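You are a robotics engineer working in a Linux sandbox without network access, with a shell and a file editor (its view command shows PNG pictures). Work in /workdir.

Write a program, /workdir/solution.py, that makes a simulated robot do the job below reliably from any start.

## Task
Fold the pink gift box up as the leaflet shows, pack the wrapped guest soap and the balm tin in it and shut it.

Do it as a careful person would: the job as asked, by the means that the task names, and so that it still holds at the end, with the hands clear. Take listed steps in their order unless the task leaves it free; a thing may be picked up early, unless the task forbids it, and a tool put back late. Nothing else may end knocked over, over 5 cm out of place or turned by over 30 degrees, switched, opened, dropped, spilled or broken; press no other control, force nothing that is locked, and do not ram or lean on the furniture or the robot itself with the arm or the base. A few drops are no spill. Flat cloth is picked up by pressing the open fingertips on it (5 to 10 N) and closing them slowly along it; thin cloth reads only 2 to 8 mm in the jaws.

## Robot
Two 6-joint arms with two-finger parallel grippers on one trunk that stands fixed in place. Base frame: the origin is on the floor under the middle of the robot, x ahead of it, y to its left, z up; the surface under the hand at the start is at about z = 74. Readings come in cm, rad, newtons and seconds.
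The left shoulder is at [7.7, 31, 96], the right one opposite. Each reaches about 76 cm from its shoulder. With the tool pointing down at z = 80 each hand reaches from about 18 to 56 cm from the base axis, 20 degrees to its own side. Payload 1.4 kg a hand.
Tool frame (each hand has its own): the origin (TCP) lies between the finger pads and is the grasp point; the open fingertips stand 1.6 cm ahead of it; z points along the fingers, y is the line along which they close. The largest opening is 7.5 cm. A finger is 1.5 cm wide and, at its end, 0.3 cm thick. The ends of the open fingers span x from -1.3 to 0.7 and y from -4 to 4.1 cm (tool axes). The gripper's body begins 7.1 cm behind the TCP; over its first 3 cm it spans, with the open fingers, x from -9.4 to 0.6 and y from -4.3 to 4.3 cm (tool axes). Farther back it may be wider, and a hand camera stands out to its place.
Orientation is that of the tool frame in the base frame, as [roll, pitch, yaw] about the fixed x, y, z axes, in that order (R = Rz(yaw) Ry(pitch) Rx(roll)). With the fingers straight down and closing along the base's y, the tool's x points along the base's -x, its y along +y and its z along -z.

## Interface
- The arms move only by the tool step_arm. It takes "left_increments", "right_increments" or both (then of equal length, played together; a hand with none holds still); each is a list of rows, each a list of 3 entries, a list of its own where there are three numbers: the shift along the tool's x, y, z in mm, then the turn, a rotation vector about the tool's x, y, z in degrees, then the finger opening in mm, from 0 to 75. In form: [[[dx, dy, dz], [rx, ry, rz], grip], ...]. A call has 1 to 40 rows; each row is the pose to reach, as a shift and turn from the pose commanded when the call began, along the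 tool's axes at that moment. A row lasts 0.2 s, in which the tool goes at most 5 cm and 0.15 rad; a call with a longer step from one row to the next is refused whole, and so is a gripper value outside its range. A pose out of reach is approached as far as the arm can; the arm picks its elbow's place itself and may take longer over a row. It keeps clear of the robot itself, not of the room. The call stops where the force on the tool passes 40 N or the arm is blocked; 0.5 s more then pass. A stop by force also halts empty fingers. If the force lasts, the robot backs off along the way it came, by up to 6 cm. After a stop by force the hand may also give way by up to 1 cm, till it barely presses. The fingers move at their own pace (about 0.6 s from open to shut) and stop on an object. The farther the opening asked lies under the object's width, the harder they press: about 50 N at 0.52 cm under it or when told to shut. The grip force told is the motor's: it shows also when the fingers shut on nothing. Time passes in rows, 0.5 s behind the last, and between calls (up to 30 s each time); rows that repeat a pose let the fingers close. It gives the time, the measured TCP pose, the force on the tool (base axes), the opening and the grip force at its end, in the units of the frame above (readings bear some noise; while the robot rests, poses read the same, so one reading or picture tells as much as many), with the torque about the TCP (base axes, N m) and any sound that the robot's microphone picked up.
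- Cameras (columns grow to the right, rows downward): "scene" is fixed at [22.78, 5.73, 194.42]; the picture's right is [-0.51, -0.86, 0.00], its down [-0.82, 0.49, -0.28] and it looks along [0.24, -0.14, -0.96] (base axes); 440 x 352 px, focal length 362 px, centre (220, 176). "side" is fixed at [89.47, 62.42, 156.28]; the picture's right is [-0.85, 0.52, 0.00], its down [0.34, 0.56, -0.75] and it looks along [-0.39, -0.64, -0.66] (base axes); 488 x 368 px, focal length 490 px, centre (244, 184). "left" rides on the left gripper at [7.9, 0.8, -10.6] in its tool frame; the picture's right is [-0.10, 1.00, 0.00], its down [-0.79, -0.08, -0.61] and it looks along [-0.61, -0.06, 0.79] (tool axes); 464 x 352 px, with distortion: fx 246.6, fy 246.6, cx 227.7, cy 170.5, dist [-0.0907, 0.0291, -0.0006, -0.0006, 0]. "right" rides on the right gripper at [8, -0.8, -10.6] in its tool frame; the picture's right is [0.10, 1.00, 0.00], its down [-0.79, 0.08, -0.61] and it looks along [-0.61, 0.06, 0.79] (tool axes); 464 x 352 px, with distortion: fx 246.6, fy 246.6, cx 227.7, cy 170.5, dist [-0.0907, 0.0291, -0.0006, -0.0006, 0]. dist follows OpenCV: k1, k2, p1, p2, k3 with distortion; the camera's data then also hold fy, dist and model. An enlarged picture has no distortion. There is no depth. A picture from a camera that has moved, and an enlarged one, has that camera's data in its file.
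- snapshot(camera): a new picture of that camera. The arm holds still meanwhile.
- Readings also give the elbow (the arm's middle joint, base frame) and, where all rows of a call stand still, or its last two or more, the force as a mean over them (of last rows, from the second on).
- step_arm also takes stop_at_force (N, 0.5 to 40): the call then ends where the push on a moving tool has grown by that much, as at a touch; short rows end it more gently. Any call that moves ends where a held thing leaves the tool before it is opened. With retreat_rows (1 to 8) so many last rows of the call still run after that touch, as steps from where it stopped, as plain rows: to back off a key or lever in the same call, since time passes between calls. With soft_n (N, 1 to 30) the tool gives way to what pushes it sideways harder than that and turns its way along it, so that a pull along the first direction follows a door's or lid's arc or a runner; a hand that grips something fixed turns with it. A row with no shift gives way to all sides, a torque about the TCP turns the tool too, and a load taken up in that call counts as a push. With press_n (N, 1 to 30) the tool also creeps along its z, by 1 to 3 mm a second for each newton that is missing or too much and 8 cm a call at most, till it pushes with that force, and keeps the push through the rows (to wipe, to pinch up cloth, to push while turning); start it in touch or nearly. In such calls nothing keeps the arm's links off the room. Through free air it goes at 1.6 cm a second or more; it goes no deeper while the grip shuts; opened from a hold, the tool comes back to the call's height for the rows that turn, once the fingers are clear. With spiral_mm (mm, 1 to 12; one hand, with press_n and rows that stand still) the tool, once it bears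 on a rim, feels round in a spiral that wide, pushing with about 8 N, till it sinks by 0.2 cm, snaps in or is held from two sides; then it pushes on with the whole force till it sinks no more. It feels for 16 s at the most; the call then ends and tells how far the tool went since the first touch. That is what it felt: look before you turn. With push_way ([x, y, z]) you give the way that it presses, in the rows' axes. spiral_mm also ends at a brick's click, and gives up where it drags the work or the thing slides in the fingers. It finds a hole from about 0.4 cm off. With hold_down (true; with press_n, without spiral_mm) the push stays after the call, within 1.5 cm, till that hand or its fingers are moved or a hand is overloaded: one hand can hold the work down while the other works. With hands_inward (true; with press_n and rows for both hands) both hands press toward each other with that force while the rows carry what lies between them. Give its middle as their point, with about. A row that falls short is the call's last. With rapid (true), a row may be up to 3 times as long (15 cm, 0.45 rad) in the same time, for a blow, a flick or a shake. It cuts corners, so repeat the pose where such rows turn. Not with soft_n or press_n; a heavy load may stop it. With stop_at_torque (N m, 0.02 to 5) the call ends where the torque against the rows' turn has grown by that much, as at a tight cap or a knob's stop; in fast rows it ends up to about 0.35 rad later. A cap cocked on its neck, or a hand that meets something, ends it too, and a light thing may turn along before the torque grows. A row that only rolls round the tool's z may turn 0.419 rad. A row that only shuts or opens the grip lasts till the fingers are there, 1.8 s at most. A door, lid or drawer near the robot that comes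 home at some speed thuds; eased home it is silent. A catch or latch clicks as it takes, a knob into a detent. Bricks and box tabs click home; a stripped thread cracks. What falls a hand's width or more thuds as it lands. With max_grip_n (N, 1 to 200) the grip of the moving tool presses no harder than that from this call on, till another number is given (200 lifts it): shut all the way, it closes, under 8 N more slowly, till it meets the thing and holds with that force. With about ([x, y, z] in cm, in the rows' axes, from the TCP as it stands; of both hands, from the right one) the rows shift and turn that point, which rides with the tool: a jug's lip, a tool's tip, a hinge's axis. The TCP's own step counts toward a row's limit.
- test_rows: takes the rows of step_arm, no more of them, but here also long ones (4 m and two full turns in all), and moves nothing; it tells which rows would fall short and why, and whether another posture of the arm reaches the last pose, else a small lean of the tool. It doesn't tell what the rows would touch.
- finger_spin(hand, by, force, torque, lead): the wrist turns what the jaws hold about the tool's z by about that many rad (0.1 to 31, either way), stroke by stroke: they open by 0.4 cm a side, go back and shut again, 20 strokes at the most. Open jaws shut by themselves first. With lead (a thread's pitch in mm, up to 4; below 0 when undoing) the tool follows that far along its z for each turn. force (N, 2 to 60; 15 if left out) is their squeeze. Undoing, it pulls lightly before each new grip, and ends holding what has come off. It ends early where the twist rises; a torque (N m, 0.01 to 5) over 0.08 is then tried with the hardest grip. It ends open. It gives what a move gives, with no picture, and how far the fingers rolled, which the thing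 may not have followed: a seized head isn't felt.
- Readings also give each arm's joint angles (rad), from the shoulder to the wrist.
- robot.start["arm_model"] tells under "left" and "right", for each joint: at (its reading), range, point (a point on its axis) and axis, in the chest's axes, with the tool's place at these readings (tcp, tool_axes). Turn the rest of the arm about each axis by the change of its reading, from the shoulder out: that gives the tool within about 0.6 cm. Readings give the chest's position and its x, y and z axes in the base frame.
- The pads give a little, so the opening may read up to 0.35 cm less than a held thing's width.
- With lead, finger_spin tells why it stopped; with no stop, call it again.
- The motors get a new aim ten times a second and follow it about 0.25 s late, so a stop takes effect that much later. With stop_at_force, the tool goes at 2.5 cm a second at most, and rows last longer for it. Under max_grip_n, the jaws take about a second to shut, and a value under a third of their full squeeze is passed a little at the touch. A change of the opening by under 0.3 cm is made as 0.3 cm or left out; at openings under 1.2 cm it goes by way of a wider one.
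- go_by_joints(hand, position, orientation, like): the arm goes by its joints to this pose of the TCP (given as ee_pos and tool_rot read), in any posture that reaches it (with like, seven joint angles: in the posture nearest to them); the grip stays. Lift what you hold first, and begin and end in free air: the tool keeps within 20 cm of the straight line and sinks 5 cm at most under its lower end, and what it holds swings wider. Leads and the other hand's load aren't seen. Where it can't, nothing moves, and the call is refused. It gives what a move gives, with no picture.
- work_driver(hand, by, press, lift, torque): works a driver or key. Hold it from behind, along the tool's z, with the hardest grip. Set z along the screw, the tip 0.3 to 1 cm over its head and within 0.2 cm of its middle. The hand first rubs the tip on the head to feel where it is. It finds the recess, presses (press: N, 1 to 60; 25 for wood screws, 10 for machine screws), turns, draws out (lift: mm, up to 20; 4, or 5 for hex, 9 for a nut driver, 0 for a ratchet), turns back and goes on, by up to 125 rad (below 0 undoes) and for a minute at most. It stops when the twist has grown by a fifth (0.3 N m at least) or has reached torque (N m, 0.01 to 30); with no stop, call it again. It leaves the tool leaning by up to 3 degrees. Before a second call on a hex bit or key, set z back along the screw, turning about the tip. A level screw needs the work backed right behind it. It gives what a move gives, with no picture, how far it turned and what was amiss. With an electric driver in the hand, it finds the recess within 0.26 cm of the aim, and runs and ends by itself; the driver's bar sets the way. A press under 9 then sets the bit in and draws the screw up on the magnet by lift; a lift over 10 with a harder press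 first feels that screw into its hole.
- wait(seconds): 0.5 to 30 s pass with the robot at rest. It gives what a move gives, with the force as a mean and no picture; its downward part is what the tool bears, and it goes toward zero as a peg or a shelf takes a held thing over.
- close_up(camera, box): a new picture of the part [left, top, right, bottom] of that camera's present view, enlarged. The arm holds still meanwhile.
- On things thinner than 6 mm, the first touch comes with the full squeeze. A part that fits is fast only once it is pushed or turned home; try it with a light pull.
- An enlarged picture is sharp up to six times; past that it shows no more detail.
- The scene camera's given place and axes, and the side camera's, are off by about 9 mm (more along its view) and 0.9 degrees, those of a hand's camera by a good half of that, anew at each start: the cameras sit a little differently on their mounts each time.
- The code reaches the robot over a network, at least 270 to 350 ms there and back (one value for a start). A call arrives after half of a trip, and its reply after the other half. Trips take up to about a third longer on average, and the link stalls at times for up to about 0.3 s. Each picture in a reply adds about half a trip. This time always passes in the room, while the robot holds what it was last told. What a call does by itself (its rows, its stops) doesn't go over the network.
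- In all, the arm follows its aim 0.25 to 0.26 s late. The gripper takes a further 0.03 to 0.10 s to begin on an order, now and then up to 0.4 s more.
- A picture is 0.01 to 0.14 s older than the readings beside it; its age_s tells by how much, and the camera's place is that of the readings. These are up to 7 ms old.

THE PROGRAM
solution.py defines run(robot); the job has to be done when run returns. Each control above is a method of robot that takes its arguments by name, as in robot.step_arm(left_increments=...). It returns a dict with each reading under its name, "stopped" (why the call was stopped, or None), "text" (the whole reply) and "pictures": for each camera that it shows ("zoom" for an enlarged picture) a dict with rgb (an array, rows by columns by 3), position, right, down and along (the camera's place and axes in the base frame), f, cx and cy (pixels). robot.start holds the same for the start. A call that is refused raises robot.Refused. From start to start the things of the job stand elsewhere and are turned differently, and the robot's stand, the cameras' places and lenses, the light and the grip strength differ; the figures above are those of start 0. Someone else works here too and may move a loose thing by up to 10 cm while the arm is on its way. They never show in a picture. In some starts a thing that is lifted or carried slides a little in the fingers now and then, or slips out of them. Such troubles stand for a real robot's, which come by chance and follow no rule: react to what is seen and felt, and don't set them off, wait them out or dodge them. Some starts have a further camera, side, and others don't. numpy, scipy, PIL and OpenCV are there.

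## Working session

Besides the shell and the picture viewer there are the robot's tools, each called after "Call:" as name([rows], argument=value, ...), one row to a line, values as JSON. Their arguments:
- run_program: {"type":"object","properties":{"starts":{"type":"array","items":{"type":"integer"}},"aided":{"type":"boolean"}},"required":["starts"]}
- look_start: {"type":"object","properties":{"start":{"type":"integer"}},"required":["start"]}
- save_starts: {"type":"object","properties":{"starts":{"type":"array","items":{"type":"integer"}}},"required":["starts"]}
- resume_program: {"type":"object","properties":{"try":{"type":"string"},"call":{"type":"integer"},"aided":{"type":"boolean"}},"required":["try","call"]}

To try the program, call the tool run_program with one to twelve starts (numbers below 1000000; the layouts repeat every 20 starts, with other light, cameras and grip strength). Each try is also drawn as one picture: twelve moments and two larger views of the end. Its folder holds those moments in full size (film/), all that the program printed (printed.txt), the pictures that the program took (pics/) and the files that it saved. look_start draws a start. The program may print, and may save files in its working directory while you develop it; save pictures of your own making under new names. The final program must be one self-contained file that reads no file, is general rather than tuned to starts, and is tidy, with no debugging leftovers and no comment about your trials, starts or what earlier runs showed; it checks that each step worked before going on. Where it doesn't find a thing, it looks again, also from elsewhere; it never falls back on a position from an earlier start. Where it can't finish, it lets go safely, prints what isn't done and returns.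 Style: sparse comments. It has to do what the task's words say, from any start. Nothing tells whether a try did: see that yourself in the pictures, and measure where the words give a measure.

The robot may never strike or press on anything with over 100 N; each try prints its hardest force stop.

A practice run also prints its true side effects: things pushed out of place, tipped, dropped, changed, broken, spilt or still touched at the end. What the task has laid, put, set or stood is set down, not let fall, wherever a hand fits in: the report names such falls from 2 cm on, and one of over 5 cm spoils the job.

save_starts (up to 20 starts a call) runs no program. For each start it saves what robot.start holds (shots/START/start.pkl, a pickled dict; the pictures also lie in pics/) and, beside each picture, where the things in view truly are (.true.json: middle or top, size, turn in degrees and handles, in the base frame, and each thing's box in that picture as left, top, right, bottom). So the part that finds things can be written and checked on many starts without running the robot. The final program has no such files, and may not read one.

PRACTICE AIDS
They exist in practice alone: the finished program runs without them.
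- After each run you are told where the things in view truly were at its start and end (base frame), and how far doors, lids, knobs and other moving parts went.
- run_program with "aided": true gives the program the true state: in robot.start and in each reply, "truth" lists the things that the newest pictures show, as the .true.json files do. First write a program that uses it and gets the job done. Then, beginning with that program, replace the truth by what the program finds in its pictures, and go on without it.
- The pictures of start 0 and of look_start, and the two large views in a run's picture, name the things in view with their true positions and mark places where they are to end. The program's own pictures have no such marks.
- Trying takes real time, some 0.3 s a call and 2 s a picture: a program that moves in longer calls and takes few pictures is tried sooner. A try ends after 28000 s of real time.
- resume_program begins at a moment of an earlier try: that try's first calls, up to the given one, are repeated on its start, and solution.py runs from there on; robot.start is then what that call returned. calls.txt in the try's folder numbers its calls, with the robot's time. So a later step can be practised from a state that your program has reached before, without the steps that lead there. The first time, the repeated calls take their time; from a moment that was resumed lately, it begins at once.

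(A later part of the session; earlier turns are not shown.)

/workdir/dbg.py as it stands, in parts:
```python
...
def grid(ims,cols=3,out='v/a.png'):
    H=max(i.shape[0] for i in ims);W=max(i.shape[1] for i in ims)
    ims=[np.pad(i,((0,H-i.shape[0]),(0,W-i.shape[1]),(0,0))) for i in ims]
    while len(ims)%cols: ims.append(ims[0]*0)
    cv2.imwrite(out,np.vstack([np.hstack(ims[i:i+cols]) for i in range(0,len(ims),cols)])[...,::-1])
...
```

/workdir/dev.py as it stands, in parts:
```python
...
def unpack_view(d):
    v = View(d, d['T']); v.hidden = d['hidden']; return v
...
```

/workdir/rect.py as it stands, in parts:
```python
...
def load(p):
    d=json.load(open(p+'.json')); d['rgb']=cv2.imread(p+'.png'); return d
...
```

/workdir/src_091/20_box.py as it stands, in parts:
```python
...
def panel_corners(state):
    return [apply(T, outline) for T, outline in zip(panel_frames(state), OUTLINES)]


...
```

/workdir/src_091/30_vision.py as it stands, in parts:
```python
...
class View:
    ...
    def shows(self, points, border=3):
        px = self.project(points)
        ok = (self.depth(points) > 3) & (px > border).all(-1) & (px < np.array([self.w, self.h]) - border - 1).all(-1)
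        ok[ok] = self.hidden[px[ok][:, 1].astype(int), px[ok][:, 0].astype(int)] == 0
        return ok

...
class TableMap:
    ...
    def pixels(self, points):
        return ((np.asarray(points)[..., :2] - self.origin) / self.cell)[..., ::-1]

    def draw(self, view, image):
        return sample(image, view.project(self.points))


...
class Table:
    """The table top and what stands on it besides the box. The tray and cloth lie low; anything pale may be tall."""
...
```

View /workdir/runs/091_start14/film.png

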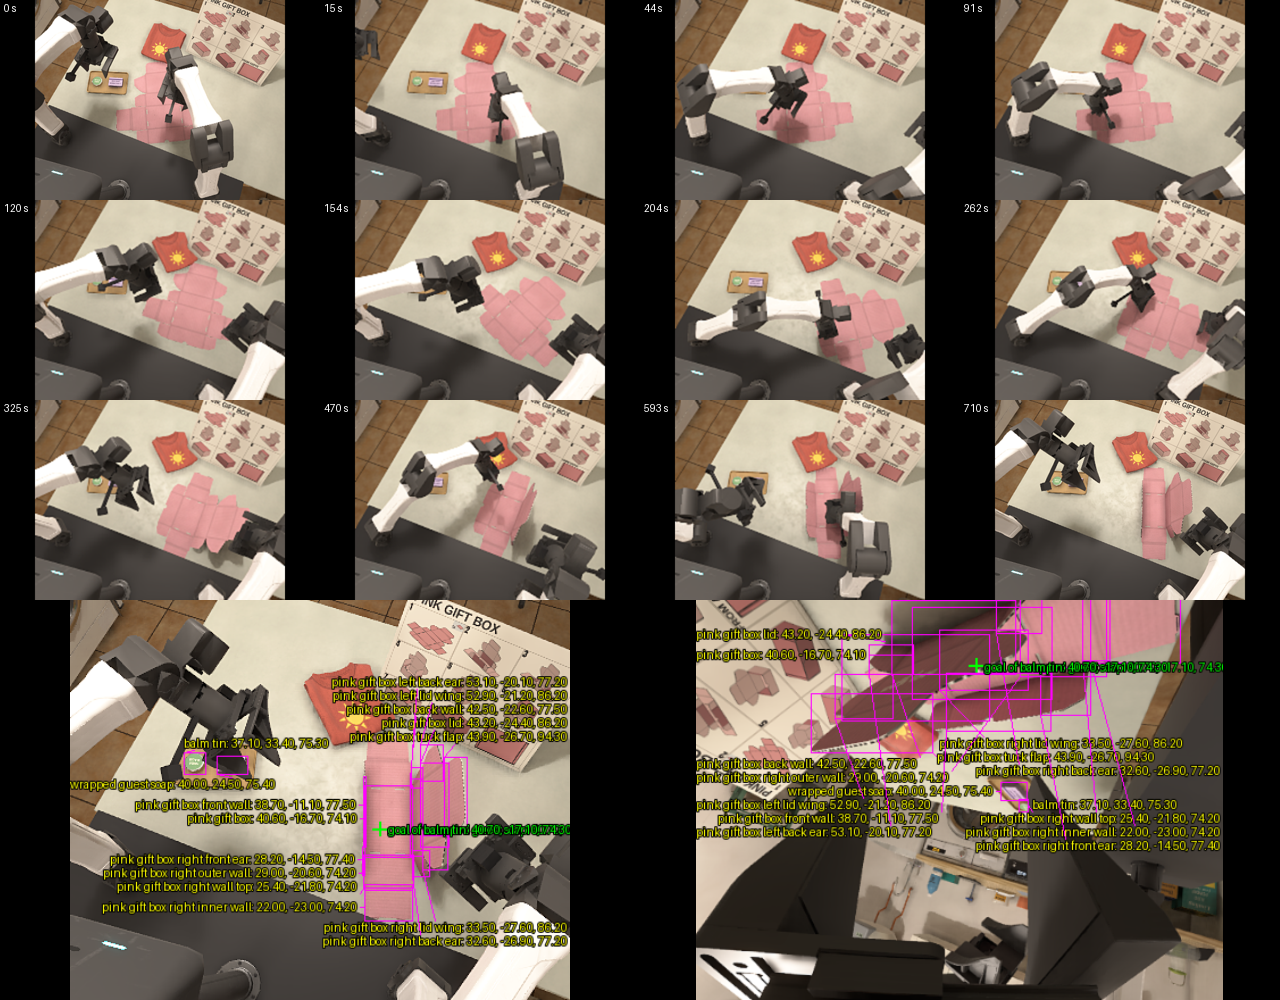

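```bash
cd /workdir; sed -n '/^class Table/,$p' src/30_vision.py; cat src/90_run.py; cat dev.py
```

```text
class TableMap:
    """A grid over the table; rows run along x and columns along y."""

    def __init__(self, cell, z=TABLE):
        self.cell, self.origin = cell, np.array([-15.0, -85.0])
        X, Y = np.meshgrid(np.arange(-15, 100, cell), np.arange(-85, 70, cell), indexing='ij')
        self.points = np.stack([X, Y, np.full_like(X, z)], -1)

    def pixels(self, points):
        return ((np.asarray(points)[..., :2] - self.origin) / self.cell)[..., ::-1]

    def draw(self, view, image):
        return sample(image, view.project(self.points))


def find_blank(view, near=None):
    """The place of the flat blank that fits the card seen best, and how much of it shows as card."""
    grid = TableMap(0.6, TABLE + CARD)
    seen = view.shows(grid.points)
    evidence = (grid.draw(view, np.float32(view.card)) * 2 - 1) * seen
    allowed = np.ones_like(seen) if near is None else norm(grid.points[..., :2] - (near['x'], near['y']), axis=-1) < 8
    best = (-np.inf, None)
    for yaw in np.arange(-180, 180, 3) if near is None else near['yaw'] + np.arange(-10, 11, 2):
        shape = np.zeros((105, 105), np.float32)
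        for corners in panel_corners({'x': 0, 'y': 0, 'yaw': yaw}):
            cv2.fillPoly(shape, [np.int32(np.round(corners[:, 1::-1] / grid.cell + 52))], 1)
        score = np.where(allowed, cv2.filter2D(evidence, -1, shape, borderType=cv2.BORDER_CONSTANT), -np.inf)
        at = np.unravel_index(np.argmax(score), score.shape)
        if score[at] / shape.sum() > best[0]:
            best = (score[at] / shape.sum(), {'x': grid.points[at][0], 'y': grid.points[at][1], 'yaw': float(yaw)})
    return best[1], best[0]


def ray_hits(frames, eye, points):
    """The part of the way from the eye to each point at which each panel is met."""
    hits = np.full((len(frames), len(points)), np.inf)
    for i, (T, (normals, limits)) in enumerate(zip(frames, BOUNDS)):
        e, d = (eye - T[:3, 3]) @ T[:3, :3], (points - eye) @ T[:3, :3]
        t = (np.sign(e[2]) * CARD / 2 - e[2]) / np.where(abs(d[:, 2]) < 1e-9, 1e-9, d[:, 2])
        inside = ((e[:2] + t[:, None] * d[:, :2]) @ normals.T < limits + 0.03).all(1) & (t > 0)
        hits[i, inside] = t[inside]
    return hits


def place_points(frames, panel, local):
    return np.einsum('nij,nj->ni', frames[panel, :3, :3], local) + frames[panel, :3, 3]


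class Rim:
    """The card's edges that a view should show, matched to the edges found up to reach pixels off."""

    def __init__(self, view, state, reach):
        self.view = view
        frames, eye = panel_frames(state), view.T[:3, 3]
        facing = np.sign(np.einsum('ij,ij->i', eye - frames[:, :3, 3], frames[:, :3, 2]))
        local = np.c_[RIM_UV, facing[RIM_PANEL] * CARD / 2]
        P = place_points(frames, RIM_PANEL, local)
        out = np.einsum('nij,nj->ni', frames[RIM_PANEL, :3, :2], RIM_OUT)
        px = view.project(P)
        along = view.project(P + 0.05 * np.cross(frames[RIM_PANEL, :3, 2], out)) - px
        normal = np.c_[along[:, 1], -along[:, 0]] / (norm(along, axis=1)[:, None] + 1e-9)
        breadth = np.sum(normal * (view.project(P + 0.05 * out) - px), 1) * 20
        normal *= np.sign(breadth)[:, None]
        ok = view.shows(P) & (abs(breadth) * view.depth(P) > 0.15 * view.f)
        distance = norm(P - eye, axis=1)
        hits = ray_hits(frames, eye, P - 0.1 * out)
        hits[RIM_PANEL, np.arange(len(P))] = np.inf
        ok &= (hits.min(0) - 1) * distance > -0.25
        hits = ray_hits(frames, eye, P + 0.4 * out)
        hits[0, (RIM_PANEL == 0) & (abs(RIM_UV) < (5, 8.5)).all(1)] = np.inf
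        ok &= (hits.min(0) - 1) * distance > 0.8
        self.panel, self.local, self.px, self.normal = RIM_PANEL[ok], local[ok], px[ok], normal[ok]
        self.seen, self.weight = self.px, np.zeros(0)
        if ok.any():
            self.match(reach)

    def match(self, reach):
        steps = np.arange(-reach - 2, reach + 3)
        px = self.px[:, None] + steps[None, :, None] * self.normal[:, None]
        m, hidden = sample(self.view.pink, px), sample(self.view.hidden, px) > 0
        drop = m[:, 1:-3] - m[:, 3:-1] + 0.5 * (m[:, :-4] - m[:, 4:])
        drop /= 1.5 * np.maximum(m[:, :-4], m[:, 1:-3]) + 20
        drop[hidden[:, 4:] | hidden[:, :-4]] = 0
        steps = steps[2:-2]
        k = np.clip(np.argmax(drop * (1 - 0.4 * (steps / reach) ** 2), 1), 1, len(steps) - 2)
        a, b, c = (drop[np.arange(len(k)), k + j] for j in (-1, 0, 1))
        offset = steps[k] + np.clip(0.5 * (a - c) / np.minimum(a - 2 * b + c, -1e-6), -1, 1)
        self.seen = self.px + offset[:, None] * self.normal
        self.weight = np.clip((b - 0.1) / 0.25, 0, 1)

    def error(self, frames, T=None):
        px = self.view.project(place_points(frames, self.panel, self.local), T)
        return np.sum((px - self.seen) * self.normal, 1)


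def robust_fit(error, weight, x, sigma, scale, rounds=2):
    """Fits x, held toward zero by sigma; returns x and its information matrix."""
    for _ in range(rounds):
        e = error(x)
        J = np.stack([(error(x + 1e-3 * s * d) - e) / (1e-3 * s) for s, d in zip(sigma, np.eye(len(x)))], 1)
        step = np.zeros(len(x))
        for _ in range(4):
            w = weight / (1 + ((e + J @ step) / scale) ** 2) ** 2 / (2 * scale) ** 2
            H = J.T @ (J * w[:, None]) + np.diag(sigma ** -2.0)
            step = -np.linalg.solve(H, J.T @ (w * e) + x / sigma ** 2)
        x = x + step
    return x, H


def locate_camera(view, state):
    """Moves the view's camera till the box fits; returns the pose's information matrix, or None."""
    start, frames, x = view.T, panel_frames(state), np.zeros(6)
    for reach in (24, 14, 8, 4, 3):
        rim = Rim(view, state, reach)
        if len(rim.weight) < 80:
            return None
        x, H = robust_fit(lambda x: rim.error(frames, start @ nudge(x)), rim.weight, x,
                          np.repeat([1.5, 0.05], 3), reach / 3)
        view.T = start @ nudge(x)
    return H if np.mean((rim.weight > 0.3) & (abs(rim.error(frames)) < 2)) > 0.65 else None


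def fingertip_ray(picture):
    """Where the one dark finger in an enlarged picture ends, on the camera's unit plane."""
    f, level = picture['f'], cv2.GaussianBlur(picture['rgb'].max(2), (0, 0), 1.0)
    quarter = len(level) // 4
    dark = level < 0.6 * np.percentile(level[-quarter:], 5) + 0.4 * np.median(level[:quarter])
    n, labels, stats, _ = cv2.connectedComponentsWithStats(
        cv2.morphologyEx(np.uint8(dark), cv2.MORPH_OPEN, np.ones((5, 5))))
    if n < 2:
        return None
    rows, cols = np.nonzero(labels == 1 + np.argmax(stats[1:, 4]))
    end = rows < rows.min() + 0.01 * f
    return np.array([cols[end].mean() + 0.5 - picture['cx'], rows[end].mean() - 0.006 * f + 0.5 - picture['cy']]) / f


def disc(radius):
    return cv2.getStructuringElement(cv2.MORPH_ELLIPSE, (2 * radius + 1, 2 * radius + 1))


def filled_hull(mask):
    return cv2.fillConvexPoly(np.zeros(mask.shape, np.uint8), cv2.convexHull(cv2.findNonZero(np.uint8(mask))), 1)


def blobs(mask, least):
    n, labels, stats, _ = cv2.connectedComponentsWithStats(np.uint8(mask))
    return [labels == i for i in np.argsort(-stats[:, 4]) if i and stats[i, 4] >= least]


def shades(rgb):
    """Brightness, redness and blueness, as logarithms."""
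    R, G, B = cv2.split(np.log(np.float32(rgb) + 8))
    return np.stack([G, R - G, B - G], -1)


class Table:
    """The table top and what stands on it besides the box. The tray and cloth lie low; anything pale may be tall."""

    def __init__(self, views, blank):
        self.grid = grid = TableMap(0.5)
        seen, colour = np.zeros(grid.points.shape[:2], bool), np.zeros(grid.points.shape, np.float32)
        for view in views:
            shown = view.shows(grid.points)
            colour[shown] = shades(grid.draw(view, cv2.GaussianBlur(view.rgb, (0, 0), 0.7)))[shown]
            seen |= shown
        card = np.zeros(seen.shape, np.uint8)
        for corners in panel_corners(blank):
            cv2.fillPoly(card, [np.int32(np.round(grid.pixels(corners)))], 1)
        card, ring = (cv2.dilate(card, disc(radius)) > 0 for radius in (3, 24))
        seen &= ~card
        ring &= seen
        self.white = np.median(colour[ring & (colour[..., 0] >= np.median(colour[ring, 0]))], 0)
        light, red, blue = np.moveaxis(colour - self.white, -1, 0)
        rough = cv2.morphologyEx(light, cv2.MORPH_GRADIENT, disc(1))
        bare = seen & (light > -1) & (abs(red) < 0.06 - 0.06 * light) & (abs(blue) < 0.08 - 0.2 * light) & (rough < 0.15)
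        bare = cv2.morphologyEx(np.uint8(bare), cv2.MORPH_OPEN, disc(3)) > 0
        bare = np.any([blob for blob in blobs(bare, 100) if (blob & ring).any() and np.median(light[blob]) > -0.5], 0)
        top = filled_hull(bare | (norm(grid.points - box_axes(blank)[:3, 3], axis=-1) < 11))
        things = cv2.morphologyEx(np.uint8(seen & ~bare) & cv2.erode(top, disc(3)), cv2.MORPH_OPEN, disc(3))
        wood = cv2.morphologyEx(np.uint8((red > 0.1) & (blue < -0.15 + 0.1 * light)) & things, cv2.MORPH_OPEN, disc(1))
        cloth = cv2.morphologyEx(np.uint8(red > 0.45) & things, cv2.MORPH_OPEN, disc(3))
        low, tall = np.zeros_like(top), np.zeros_like(top)
        trays = blobs(cv2.morphologyEx(wood & (1 - cv2.dilate(cloth, disc(4))), cv2.MORPH_CLOSE, disc(3)), 150)
        self.trays = [grid.points[filled_hull(blob) > 0].mean(0) for blob in trays]
        for blob in trays + blobs(cloth, 500):
            low |= filled_hull(blob)
        for blob in blobs(cv2.morphologyEx(things & (1 - cv2.dilate(low, disc(4))), cv2.MORPH_OPEN, disc(3)), 120):
            if grid.points[blob][:, 0].mean() > blank['x'] + 20:
                tall |= cv2.dilate(filled_hull(blob), disc(1))
        self.maps = [grid.cell * (cv2.distanceTransform(1 - mask, cv2.DIST_L2, 5) - cv2.distanceTransform(mask, cv2.DIST_L2, 5))
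                     for mask in (top, low, tall)]

    def outside(self, which, points):
        """How far points lie outside the table top (0), the low things (1) or the tall ones (2)."""
        col, row = np.moveaxis(np.int32(np.clip(self.grid.pixels(points) + 0.5, 0, 1e4)), -1, 0)
        field = self.maps[which]
        return field[row.clip(0, field.shape[0] - 1), col.clip(0, field.shape[1] - 1)]

    def covers(self, view):
        """The pixels of a view that look at the things on the table."""
        px = cuboid(range(2, view.h, 4), range(2, view.w, 4), (0,))[:, 1::-1]
        points = view.on_plane(px, TABLE + 1)
        near = np.minimum(self.outside(1, points), self.outside(2, points)) < 1.5
        return cv2.resize(np.uint8(near).reshape(-1, len(range(2, view.w, 4))), (view.w, view.h)) > 0

    def gap(self, points, slack=0.0):
        """The room between points and the things on the table; the low ones count as smaller by the slack."""
        height, beside = points[..., 2] - TABLE, self.outside(1, points) + slack
        low = np.where(height < 2.4, beside, np.hypot(np.maximum(beside, 0), height - 2.4))
        return np.minimum(low, 0.93 * self.outside(2, points) + 0.37 * height)


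def survey(rig):
    """Calibrates the robot and maps the table; returns the blank's place and the map."""
    first = rig.look_down()
    for _ in range(4):
        rig.rest()
        blank = Calibration(rig).run()
        if blank:
            first.T = rig.scene_pose
            return blank, Table([first, rig.look_down()], blank)
        first = rig.look_down()
    raise Trouble('the flat box was not found')


def run(robot):
    rig, job = Rig(robot), None
    try:
        job = Job(rig, *survey(rig))
        job.run()
        print('The box is folded, packed and shut.')
    except (Trouble, robot.Refused) as trouble:
        print('Not done: %s.' % trouble, 'Still to do: %s.' % (job.remaining() if job else 'everything'))
    if job:
        job.withdraw()
# ---- development harness (not part of the final program)
import pickle, os, sys, time
np.set_printoptions(precision=2, suppress=True, linewidth=170)
GIFT_NAMES = {'soap': 'wrapped guest soap', 'tin': 'balm tin'}
def say(*a, **k):
    with open('log.txt', 'a') as f: print(*a, **k, file=f)
class Spy:
    def __init__(s, robot):
        s._r = robot; s.start = robot.start; s.Refused = robot.Refused; s.n = 0; s.T = {}; s.log = []; s.clock = 0; s.seen(robot.start)
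    def seen(s, r):
        for t in r.get('truth', []) or []: s.T[t['name'].replace('pink gift box', 'box').strip()] = dict(t, n=s.n)
        s.clock = r.get('clock', s.clock)
    def __getattr__(s, name):
        def f(**kw):
            r = getattr(s._r, name)(**kw); s.n += 1; s.seen(r); s.last = r
            if name in ('step_arm', 'wait'):
                for l in r['text'].split('\n'):
                    if l.strip() and not l.startswith(('clock', 'left_', 'right_', 'chest', 'right joints', 'left joints')) and 'so far' not in l: say(f' [{s.n}]>>', l.replace('out of reach, approached as far as the arm can','OOR').replace('; the commanded pose is now the measured one','')[:110], end=' ')
            if 'box' in s.T:
                with open('trace.txt', 'a') as f: f.write(f"{s.n} {s.clock:.0f} {name} " + fmt(s.truth()) + ''.join(' | %s %s %.0f' % (k[-4:], np.array(s.T[k]['centre']), s.T[k]['yaw']) for k in GIFT_NAMES.values() if k in s.T) + ''.join(' | %s w%.2f g%.0f %s' % (a, r.get(a + '_width', 0), r.get(a + '_gripper_force', 0), np.array(r.get(a + '_ee_pos', [0])).round(1)) for a in ('left', 'right')) + '\n')
            return r
        return f
    def angles(s):
        short = lambda k: k[4:].replace('left ', 'L').replace('right ', 'R').replace(' wall', '').replace('wall ', '').replace('front ear', 'fe').replace('back ear', 'be').replace('lid ', '').replace(' flap', '')
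        return ' '.join(f"{short(k)}={t['now']:.0f}" + ('?' if t['n'] < s.n - 1 else '') for k, t in s.T.items() if 'now' in t and abs(t['now']) > .7)
    def truth(s):
        b = s.T['box']; st = dict(x=b['centre'][0], y=b['centre'][1], yaw=wrap(b['yaw'] + 90))
        for k, t in s.T.items():
            if 'now' in t:
                w = k[4:].split(); side = {'left': 'L', 'right': 'R'}.get(w[0], '')
                if side: w = w[1:]
                nm = ' '.join(w[:2]) if 'ear' in w else 'top' if 'top' in w else 'wing' if 'wing' in w else 'tuck' if 'tuck' in w else w[0]
                if nm + side in PANELS: st[nm + side] = t['now']
        F = panel_frames(dict(st, x=0, y=0, yaw=0)); A = [0j]; B = [complex(*b['centre'][:2])]
        for k, i, c in (('lid', 'lid', (17.92, 0)), ('left inner wall', 'innerL', (0, 19.66)), ('right inner wall', 'innerR', (0, -19.66)), ('left outer wall', 'outerL', (0, 12.24)), ('right outer wall', 'outerR', (0, -12.24)), ('front wall', 'front', (-9.05, 0)), ('back wall', 'back', (9.05, 0))):
            t = s.T.get('box ' + k)
            if t and t['n'] == b['n'] and i in ('outerL', 'outerR', 'front', 'back'): A.append(complex(*apply(F[NAMES.index(i)], (*c, 0))[:2])); B.append(complex(*t['centre'][:2]))
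        if len(A) > 2:
            A = np.array(A); B = np.array(B); r = np.sum((B - B.mean()) * np.conj(A - A.mean())); st['yaw'] += np.clip(wrap(np.degrees(np.angle(r)) - st['yaw']), -.5, .5)
        return st
    def box(s):
        st = s.truth(); T = s.T['gauge']['T'] @ box_axes(st)
        return dict(st, x=T[0, 3], y=T[1, 3], yaw=np.degrees(np.arctan2(T[1, 0], T[0, 0])))
    def set_gauge(s, box): s.T['gauge'] = dict(T=box_axes(box) @ inv(box_axes(s.truth())))
def freeze(o):
    d = dict(o.__dict__); d.pop('robot', None); d.pop('rig', None); d.pop('table', None); return d
def ck_key(rig): return ' '.join('%.2f' % v for a in rig.arms for v in np.insert(a.q, 2, 0))
def checkpoint(name, rig, **extra):
    arms = [dict(freeze(a), step=a.step.__dict__) for a in rig.arms]
    d = {k: v for k, v in freeze(rig).items() if k not in ('left', 'right', 'arms')}
    pickle.dump(dict(arms=arms, rig=d, extra=extra, n=rig.robot.n, T=rig.robot.T), open(f'ck_{name}.pkl', 'wb'))
    open(f'ck_{name}.key', 'w').write(ck_key(rig))
    pass
def restore(path, robot):
    c = pickle.load(open(path, 'rb')); rig = Rig.__new__(Rig); rig.__dict__.update(c['rig']); rig.robot = robot
    arms = []
    for d in c['arms']:
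        a = Arm.__new__(Arm); a.__dict__.update(d); a.step = Step(**a.step); a.skews = np.cross(np.eye(3), a.axes[:, None]); arms.append(a)
    rig.left, rig.right = rig.arms = tuple(arms); robot.n = c['n']; robot.T = {**c['T'], **robot.T}
    return rig, c['extra']
def tipin(arm, state): return (inv(box_axes(state)) @ arm.now())[:3, 3]
def fmt(st): return ' '.join(f'{k}={v:.1f}' if k in ('x', 'y', 'yaw') else f'{k}={v:.0f}' for k, v in st.items() if abs(v) > .7)
def tell(steps, room, state=None, every=1):
    B = inv(box_axes(state)) if state else np.eye(4)
    for s, r in list(zip(steps, room))[::every]:
        T = B @ s.pose; z = T[:3, 2]; tilt = np.degrees(np.arccos(-z[2])); az = np.degrees(np.arctan2(z[1], z[0]))
        S = (rz(az) @ ry(-tilt) @ DOWN).T @ T[:3, :3]
        print('  p%5.1f%6.1f%5.1f az%5.0f tilt%3.0f spin%5.0f' % (*T[:3, 3], az, tilt, np.degrees(np.arctan2(S[1, 0], S[0, 0]))), np.minimum(r, 2).round(1))
class FakeRobot:
    Refused = Exception
    def __init__(s, st): s.start = st

def thaw(cls, d):
    o = cls.__new__(cls); o.__dict__.update(d); return o
def pack_view(v): return dict(rgb=v.rgb, T=v.T, f=v.f, dist=v.dist, cx=v.centre[0] + .5, cy=v.centre[1] + .5, hidden=v.hidden)
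def unpack_view(d):
    v = View(d, d['T']); v.hidden = d['hidden']; return v
def short(k): return k.replace('front ear', 'fe').replace('back ear', 'be').replace('outer', 'o').replace('inner', 'i').replace('top', 't').replace('wing', 'w')
def diff(a, b, tol=1.5): return ' '.join(f'{k}={v:.1f}' if k in PLACE else f'{short(k)}={v:.0f}' for k, v in a.items() if abs(v - b.get(k, 0)) > (.3 if k in 'xy' else tol))
def errors(st, truth):
    e = {k: st[k] - truth[k] for k in st}
    for k in 'LR': e['top' + k] += e.pop('inner' + k)
    return ' '.join(f'{short(k)}{v:+.1f}' if k in PLACE else f'{short(k)}{v:+.0f}' for k, v in e.items() if abs(v) > (.35 if k in 'xy' else 1.3 if k == 'yaw' else 5 if k in ('front', 'back', 'lid') else 14))
class Dev(Job):
    use_truth = False; stop = None; tag = ''
    def true_state(s): return {**dict.fromkeys(NAMES[1:], 0.), **s.rig.robot.box()}
    def track(s, views, free):
        rec = dict(tag=s.tag, seen=s.seen, expected=s.state, truth=s.true_state(), views=[pack_view(v) for v in views], free=list(free))
        st, clear = Job.track(s, views, free); n = s.rig.robot.n; bad = errors(st, rec['truth'])
        if len(views) > 1 and (bad or not clear or s.keep): pickle.dump(rec, open(f'obs_{n:04d}.pkl', 'wb'))
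        if len(views) > 1 and (bad or not clear): say(f'\n   err{n}', bad, '' if clear else 'UNCLEAR', end='')
        return st, clear
    keep = False; last = None
    def observe(s):
        r = s.rig.robot; before = s.last or s.seen; Job.observe(s); truth = s.last = s.true_state()
        if s.use_truth: s.state = s.seen = truth
        say('\n  =>', diff(truth, before), f'[n{r.n} t{r.clock:.0f}]'); s.ck()
    def has_moved(s, *a):
        old = s.state; m = Job.has_moved(s, *a)
        if m: say('MOVED', (place_of(s.state) - place_of(old)).round(1), 'err', (place_of(s.state) - place_of(s.true_state())).round(1), end=' ')
        return m
    def true_gifts(s):
        r = s.rig.robot
        return {k: r.T['gauge']['T'] @ pose(rz(r.T[n]['yaw']), np.r_[r.T[n]['centre'][:2], r.T[n]['foot_top_z'][0]]) for k, n in GIFT_NAMES.items() if n in r.T}
    def spot(s, gift, views, centre, reach, cell=.25):
        ok = Job.spot(s, gift, views, centre, reach, cell); T = s.true_gifts().get(gift.name, np.eye(4))
        say('spot', (gift.pose - T)[:2, 3].round(1) if ok else 'NONE', end=' ')
        if not ok or norm((gift.pose - T)[:2, 3]) > .7: pickle.dump(dict(name=gift.name, truth=s.true_state(), views=[pack_view(v) for v in views], gifts=s.true_gifts(), centre=centre), open(f'gift_{s.rig.robot.n:04d}.pkl', 'wb'))
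        return ok
    def next_step(s):
        n = Job.next_step(s); s.tag = n and n[0].__name__ + ' ' + n[1]
        if s.stop and s.tag and s.tag.startswith(s.stop): raise Trouble('stop')
        if n and getattr(s, 'said', None) != (s.tag, s.rig.robot.n): s.said = (s.tag, s.rig.robot.n); say('#', s.tag, end=' ')
        return n
    def drag(s, place): say('drag', np.round(place), end=' '); Job.drag(s, place)
    def carry(s, place): say('carry', np.round(place), end=' '); Job.carry(s, place)
    def begin(s, task):
        room = s.plan(task)[2]; say('room', room[:-1].min(0).round(1), room[-1].round(1), end=' '); return Job.begin(s, task)
    def follow(s, worker, steps, pace=.8, feel=False):
        s.following = (worker, s.true_state()); s.lag = 0; s.wide = 0
        try: Job.follow(s, worker, steps, pace, feel)
        finally: s.following = None; say('lag%.1f' % s.lag + ('w%.1f' % s.wide) * bool(s.wide > .6), end=' ')
    following = None
    def must(s, paths, **o):
        try: Job.must(s, paths, **o)
        finally:
            if s.following:
                t = s.true_state(); name = s.tag.split(' ', 1)[1]; keys = {'inner': ['outer' + name[-1], 'top' + name[-1], name], 'lid': ['lid', 'tuck'], 'tuck': ['lid', 'tuck']}.get(name.rstrip('LR'), [name])
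                w = s.following[0]; s.lag = max(s.lag, norm((w.step.pose - w.now())[:3, 3])); s.wide = max(s.wide, w.width - w.step.grip)
                if name == 'back' and w is s.left: keys = ['back', 'lid']
                say('/'.join('%.0f' % t[k] for k in keys), end=' ')
    def back_off(s): say('\n  !! back off', end=' '); Job.back_off(s)
    def ck(s):
        d = {k: v for k, v in s.__dict__.items() if k in ('state', 'seen', 'done', 'tries')}
        checkpoint(f'{s.rig.robot.n:04d}', s.rig, job=d, gifts={k: g.pose for k, g in s.gifts.items()})
def resume(robot, path, cls=None):
    robot = Spy(robot); rig, ex = restore(glob.glob('/workdir/runs/' + path)[-1], robot)
    rig.stopped = ''; d = pickle.load(open(sorted(glob.glob('/workdir/runs/*_' + path.split('/')[0].split('_')[-1] + '/table.pkl'))[-1], 'rb')); table = Table([unpack_view(v) for v in d['views']], d['blank']); job = (cls or Dev)(rig, ex['job']['state'], table); job.__dict__.update(ex['job'])
    for k, T in ex['gifts'].items(): job.gifts[k].pose = T
    return job
def fresh(robot, cls=None):
    robot = Spy(robot); rig = Rig(robot); T0 = globals()['Table']
    def Tab(views, blank): pickle.dump(dict(views=[pack_view(v) for v in views], blank=blank), open('table.pkl', 'wb')); return T0(views, blank)
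    globals()['Table'] = Tab; blank, table = survey(rig); globals()['Table'] = T0
    robot.set_gauge(blank); say('cal', fmt(blank), 'gauge', twist(robot.T['gauge']['T']), 'n', robot.n)
    job = (cls or Dev)(rig, blank, table); job.ck(); return job
def finish(job):
    try: job.run(); print('DONE', end=' '); job.withdraw()
    except Trouble as t: print('FAILED', t, end=' ')
    print(job.tag, f't={job.rig.robot.clock:.0f} n={job.rig.robot.n} cpu={time.process_time():.0f}', {k: v for k, v in job.tries.items() if v > 1})
import glob
def auto_resume(robot, run='*', cls=None):
    q = np.array([*robot.start['left_joint angles'], *robot.start['right_joint angles']])
    fs = sorted(glob.glob(f'/workdir/runs/{run}/ck_*.key'))[::-1]; f = min(fs, key=lambda f: round(abs(np.array(open(f).read().split(), float) - q).max(), 2))
    say('resumed', f); return resume(robot, f[len('/workdir/runs/'):-3] + 'pkl', cls)
```

```bash
cd /workdir; cat src/20_box.py; sed -n '1,/^class Table/p' src/30_vision.py; cat env.py
```

```text
# ---------------------------------------------------------------- the box
# Box axes: u toward the lid, v to the left, z up. A state holds the floor's
# x, y and yaw and, under each panel's name, the fold of its crease in degrees.

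CARD = 0.3
SIDES = {1: 'L', -1: 'R'}
PLACE = ('x', 'y', 'yaw')


def side_of(name):
    return 1 if name[-1] == 'L' else -1


def make_panels():
    """Each panel's parent, a point on its crease, the crease's axis and its outline in the flat blank."""
    def flip(points, su, sv):
        return [(su * u, sv * v) for u, v in points]

    ear = [(5.95, 8.5), (5.95, 13.25), (6.4, 13.65), (10.7, 13.65), (12.15, 11.1), (12.25, 8.5)]
    wing = [(12.6, 7.7), (12.85, 8.8), (13.5, 10.1), (14.5, 11.4), (15.8, 12.55), (17.3, 13.55),
            (20.5, 13.55), (22.5, 7.7)]
    outer = [(-5.78, 8.82), (5.78, 8.82), (5.78, 15.63), (-5.78, 15.63)]
    top = [(-5.35, 15.63), (5.35, 15.63), (5.35, 16.32), (-5.35, 16.32)]
    inner = [(-5.35, 16.32), (5.35, 16.32), (5.1, 23.0), (-5.1, 23.0)]
    corner = [(27.4 + 2 * sin(a), 5.3 + 2 * cos(a)) for a in (0, 30, 60, 90)]
    notch = [(-12.45 + 1.05 * sin(a), 1.05 * cos(a)) for a in (0, 45, 90, 135, 180)]
    panels = {
        'floor': (None, (0, 0), (1, 0), [(-5.65, -8.82), (5.65, -8.82), (5.65, 8.82), (-5.65, 8.82)]),
        'front': ('floor', (-5.65, 0), (0, 1), [(-5.65, -8.5), (-5.65, 8.5), (-12.45, 8.5), *notch, (-12.45, -8.5)]),
        'back': ('floor', (5.65, 0), (0, -1), [(5.65, -8.5), (5.65, 8.5), (12.45, 8.5), (12.45, -8.5)]),
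        'lid': ('back', (12.45, 0), (0, -1), [(12.45, -7.75), (12.45, 7.75), (23.3, 7.75), (23.3, -7.75)]),
        'tuck': ('lid', (23.3, 0), (0, -1), [(23.3, -7.3), (23.3, 7.3), *corner, *flip(corner, 1, -1)[::-1]])}
    for k, side in SIDES.items():
        panels['front ear' + side] = ('front', (0, 8.5 * k), (k, 0), flip(ear, -1, k))
        panels['back ear' + side] = ('back', (0, 8.5 * k), (k, 0), flip(ear, 1, k))
        panels['wing' + side] = ('lid', (0, 7.7 * k), (k, 0), flip(wing, 1, k))
        panels['outer' + side] = ('floor', (0, 8.82 * k), (k, 0), flip(outer, 1, k))
        panels['top' + side] = ('outer' + side, (0, 15.63 * k), (k, 0), flip(top, 1, k))
        panels['inner' + side] = ('top' + side, (0, 16.32 * k), (k, 0), flip(inner, 1, k))
    return panels


PANELS = make_panels()
NAMES = list(PANELS)
OUTLINES = [np.c_[p[3], np.zeros(len(p[3]))] for p in PANELS.values()]


def hinge(pivot, axis):
    """The generator of turns about a line."""
    K = np.zeros((4, 4))
    K[:3, :3], K[:3, 3] = np.cross(np.eye(3), axis), np.cross(pivot, axis)
    return K


def turned(K, angle):
    angle = np.radians(angle)[..., None, None]
    return np.eye(4) + np.sin(angle) * K + (1 - np.cos(angle)) * (K @ K)


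HINGES = {name: hinge((*pivot, 0), (*axis, 0)) for name, (_, pivot, axis, _) in PANELS.items()}
SPINDLE = hinge((0, 0, 0), (0, 0, 1))


def place_of(state):
    return np.array([state[key] for key in PLACE])


def box_axes(state):
    x, y, yaw = np.broadcast_arrays(*(state[key] for key in PLACE))
    T = turned(SPINDLE, yaw)
    T[..., 0, 3], T[..., 1, 3], T[..., 2, 3] = x, y, TABLE
    return T


def panel_frames(state):
    """For each panel, the map from the flat blank to the base frame; a state of arrays gives many at once."""
    frames = {None: box_axes(state) @ shift(z=CARD / 2)}
    for name, (parent, *_) in PANELS.items():
        frames[name] = frames[parent] @ turned(HINGES[name], state.get(name, 0))
    return np.stack(np.broadcast_arrays(*(frames[name] for name in NAMES)), -3)


def panel_corners(state):
    return [apply(T, outline) for T, outline in zip(panel_frames(state), OUTLINES)]


def make_rim(spacing=0.5):
    """Points along all outlines and slots: their panels, places and outward normals."""
    rows = []
    for i, outline in enumerate(OUTLINES):
        poly = outline[:, :2]
        after = np.roll(poly, -1, 0)
        turn = np.sign(np.sum(poly[:, 0] * after[:, 1] - poly[:, 1] * after[:, 0]))
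        for a, b in zip(poly, after):
            t = (b - a) / norm(b - a)
            n = max(1, int(norm(b - a) / spacing))
            rows += [[i, *(a + (k + 0.5) / n * (b - a)), turn * t[1], -turn * t[0]] for k in range(n)]
    for u in (-2.93, 2.93):
        for v in (-8.17, 8.17):
            for du in (-0.7, -0.35, 0, 0.35, 0.7):
                rows += [[0, u + du, v + 0.23, 0, -1], [0, u + du, v - 0.23, 0, 1]]
            rows += [[0, u + 1.17, v, -1, 0], [0, u - 1.17, v, 1, 0]]
    rows = np.array(rows)
    return rows[:, 0].astype(int), rows[:, 1:3], rows[:, 3:5]


def half_planes(outline):
    hull = cv2.convexHull(np.float32(outline[:, :2]))[:, 0].astype(float)
    t = np.roll(hull, -1, 0) - hull
    n = np.c_[t[:, 1], -t[:, 0]] / norm(t, axis=1)[:, None]
    n *= np.sign(np.sum(n * (hull - hull.mean(0)), 1))[:, None]
    return n, np.sum(n * hull, 1)


RIM_PANEL, RIM_UV, RIM_OUT = make_rim()
BOUNDS = [half_planes(outline) for outline in OUTLINES]


# ---------------------------------------------------------------- pictures

def sample(image, px):
    px = np.float32(px)
    return cv2.remap(image, px[..., 0], px[..., 1], cv2.INTER_LINEAR, borderMode=cv2.BORDER_REPLICATE)


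def camera_pose(picture):
    R = np.array([picture['right'], picture['down'], picture['along']]).T
    return pose(Rotation.from_matrix(R).as_matrix(), picture['position'])


class View:
    """A picture with its camera's pose T, its pinkness and the parts that the robot hides."""

    def __init__(self, picture, T):
        self.rgb, self.T = picture['rgb'], T
        self.h, self.w = self.rgb.shape[:2]
        self.f, self.dist = picture['f'], picture.get('dist')
        self.centre = np.array([picture['cx'], picture['cy']]) - 0.5
        R, G, B = cv2.split(cv2.GaussianBlur(self.rgb.astype(np.float32), (0, 0), 0.8) + 8)
        gate = np.clip((np.log(B / G) + 0.3) / 0.15, 0, 1) * np.clip((0.95 - np.log(R / G)) / 0.2, 0, 1)
        self.pink = np.maximum(R + B - 2 * G, 0) * gate
        self.card = (np.log(R / G) > 0.2) & (gate > 0.5) & (R > B) & (self.pink > 15)
        self.hidden = np.zeros((self.h, self.w), np.uint8)

    def depth(self, points):
        return (points - self.T[:3, 3]) @ self.T[:3, 2]

    def project(self, points, T=None):
        T = self.T if T is None else T
        Q = (points - T[:3, 3]) @ T[:3, :3]
        x, y = (Q[..., i] / np.maximum(Q[..., 2], 0.5) for i in (0, 1))
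        if self.dist is not None:
            k1, k2, p1, p2 = self.dist[:4]
            r2 = np.minimum(x * x + y * y, 2.5)
            k = 1 + k1 * r2 + k2 * r2 * r2
            x, y = (x * k + 2 * p1 * x * y + p2 * (r2 + 2 * x * x),
                    y * k + 2 * p2 * x * y + p1 * (r2 + 2 * y * y))
        return np.stack([x, y], -1) * self.f + self.centre

    def shows(self, points, border=3):
        px = self.project(points)
        ok = (self.depth(points) > 3) & (px > border).all(-1) & (px < np.array([self.w, self.h]) - border - 1).all(-1)
        ok[ok] = self.hidden[px[ok][:, 1].astype(int), px[ok][:, 0].astype(int)] == 0
        return ok

    def on_plane(self, px, z):
        xy = (np.asarray(px, float).reshape(-1, 2) - self.centre) / self.f
        if self.dist is not None:
            xy = cv2.undistortPoints(xy[:, None], np.eye(3), np.array(self.dist))[:, 0]
        rays = np.c_[xy, np.ones(len(xy))] @ self.T[:3, :3].T
        return self.T[:3, 3] + rays * ((z - self.T[2, 3]) / rays[:, 2])[:, None]

    def hide(self, hulls, grow=4):
        for points in hulls:
            points = points[self.depth(points) > 1.5]
            if len(points) > 2:
                hull = cv2.convexHull(np.clip(self.project(points), -5000, 5000).astype(np.int32))
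                cv2.fillConvexPoly(self.hidden, hull, 1)
                cv2.polylines(self.hidden, [hull], True, 1, 2 * grow)


class TableMap:
import glob,pickle,json,time,re,os,sys
for f in sorted(glob.glob('/workdir/src/[1-9]*.py')): exec(open(f).read())
exec(open('/workdir/dbg.py').read()); exec(open('/workdir/dev.py').read())
S0=pickle.load(open('/workdir/shots/0/start.pkl','rb'))
```

```bash
cd /workdir; export OMP_NUM_THREADS=1 OPENBLAS_NUM_THREADS=1; cat > t61.py <<'EOF'
from env import *
# table maps: t61.py RUN_start ...
rows=[]
for r in sys.argv[1:]:
    d=pickle.load(open(f'runs/{r}/table.pkl','rb')); vs=[unpack_view(v) for v in d['views']]; t=Table(vs,d['blank'])
    im=t.grid.draw(vs[1],vs[1].rgb).copy(); im[~vs[1].shows(t.grid.points)]//=3
    im=cv2.resize(im,None,fx=2,fy=2)
    for m,c in zip(t.maps,((255,255,0),(0,0,255),(0,255,255))):
        cs=cv2.findContours(np.uint8(cv2.resize(m,None,fx=2,fy=2)<0),cv2.RETR_LIST,cv2.CHAIN_APPROX_SIMPLE)[0]; cv2.drawContours(im,cs,-1,c,1)
    for co in panel_corners(d['blank']): cv2.polylines(im,[np.int32(2*t.grid.pixels(co)+.5)],True,(0,255,0),1)
    rows.append(im[::-1,::-1][20:400,60:560])
    print(r,d['blank'])
while len(rows)%3: rows.append(0*rows[0])
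cv2.imwrite('v/a.png',np.vstack([np.hstack(rows[i:i+3]) for i in range(0,len(rows),3)])[...,::-1])
EOF
python t61.py 091_start14 091_start8 091_start10 091_start11 091_start15 091_start16; python - <<'EOF'
import json,glob
for s in range(20):
    f=glob.glob(f'/workdir/shots/{s}/pics/*scene*.true.json')
    d=json.load(open(f[0])); th=d if isinstance(d,list) else d.get('things',d)
    print(s,[t['name'] for t in th if 'box' not in t['name']])
    break
EOF
```

```text
091_start14 {'x': np.float64(32.265406508134035), 'y': np.float64(-4.471018129785064), 'yaw': np.float64(26.780717199876722)}
091_start8 {'x': np.float64(27.21962450327079), 'y': np.float64(0.6029342633217656), 'yaw': np.float64(16.293617200455554)}
091_start10 {'x': np.float64(28.561839545004972), 'y': np.float64(-4.073410743031261), 'yaw': np.float64(31.33834969506875)}
091_start11 {'x': np.float64(37.40297154525727), 'y': np.float64(-10.960326669402962), 'yaw': np.float64(20.998862383163093)}
091_start15 {'x': np.float64(27.57225619162816), 'y': np.float64(-15.520398807355386), 'yaw': np.float64(-23.64445930708682)}
091_start16 {'x': np.float64(36.32247318074515), 'y': np.float64(-4.4735675702154145), 'yaw': np.float64(34.80832208207377)}
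0 ['wrapped guest soap', 'balm tin']
```

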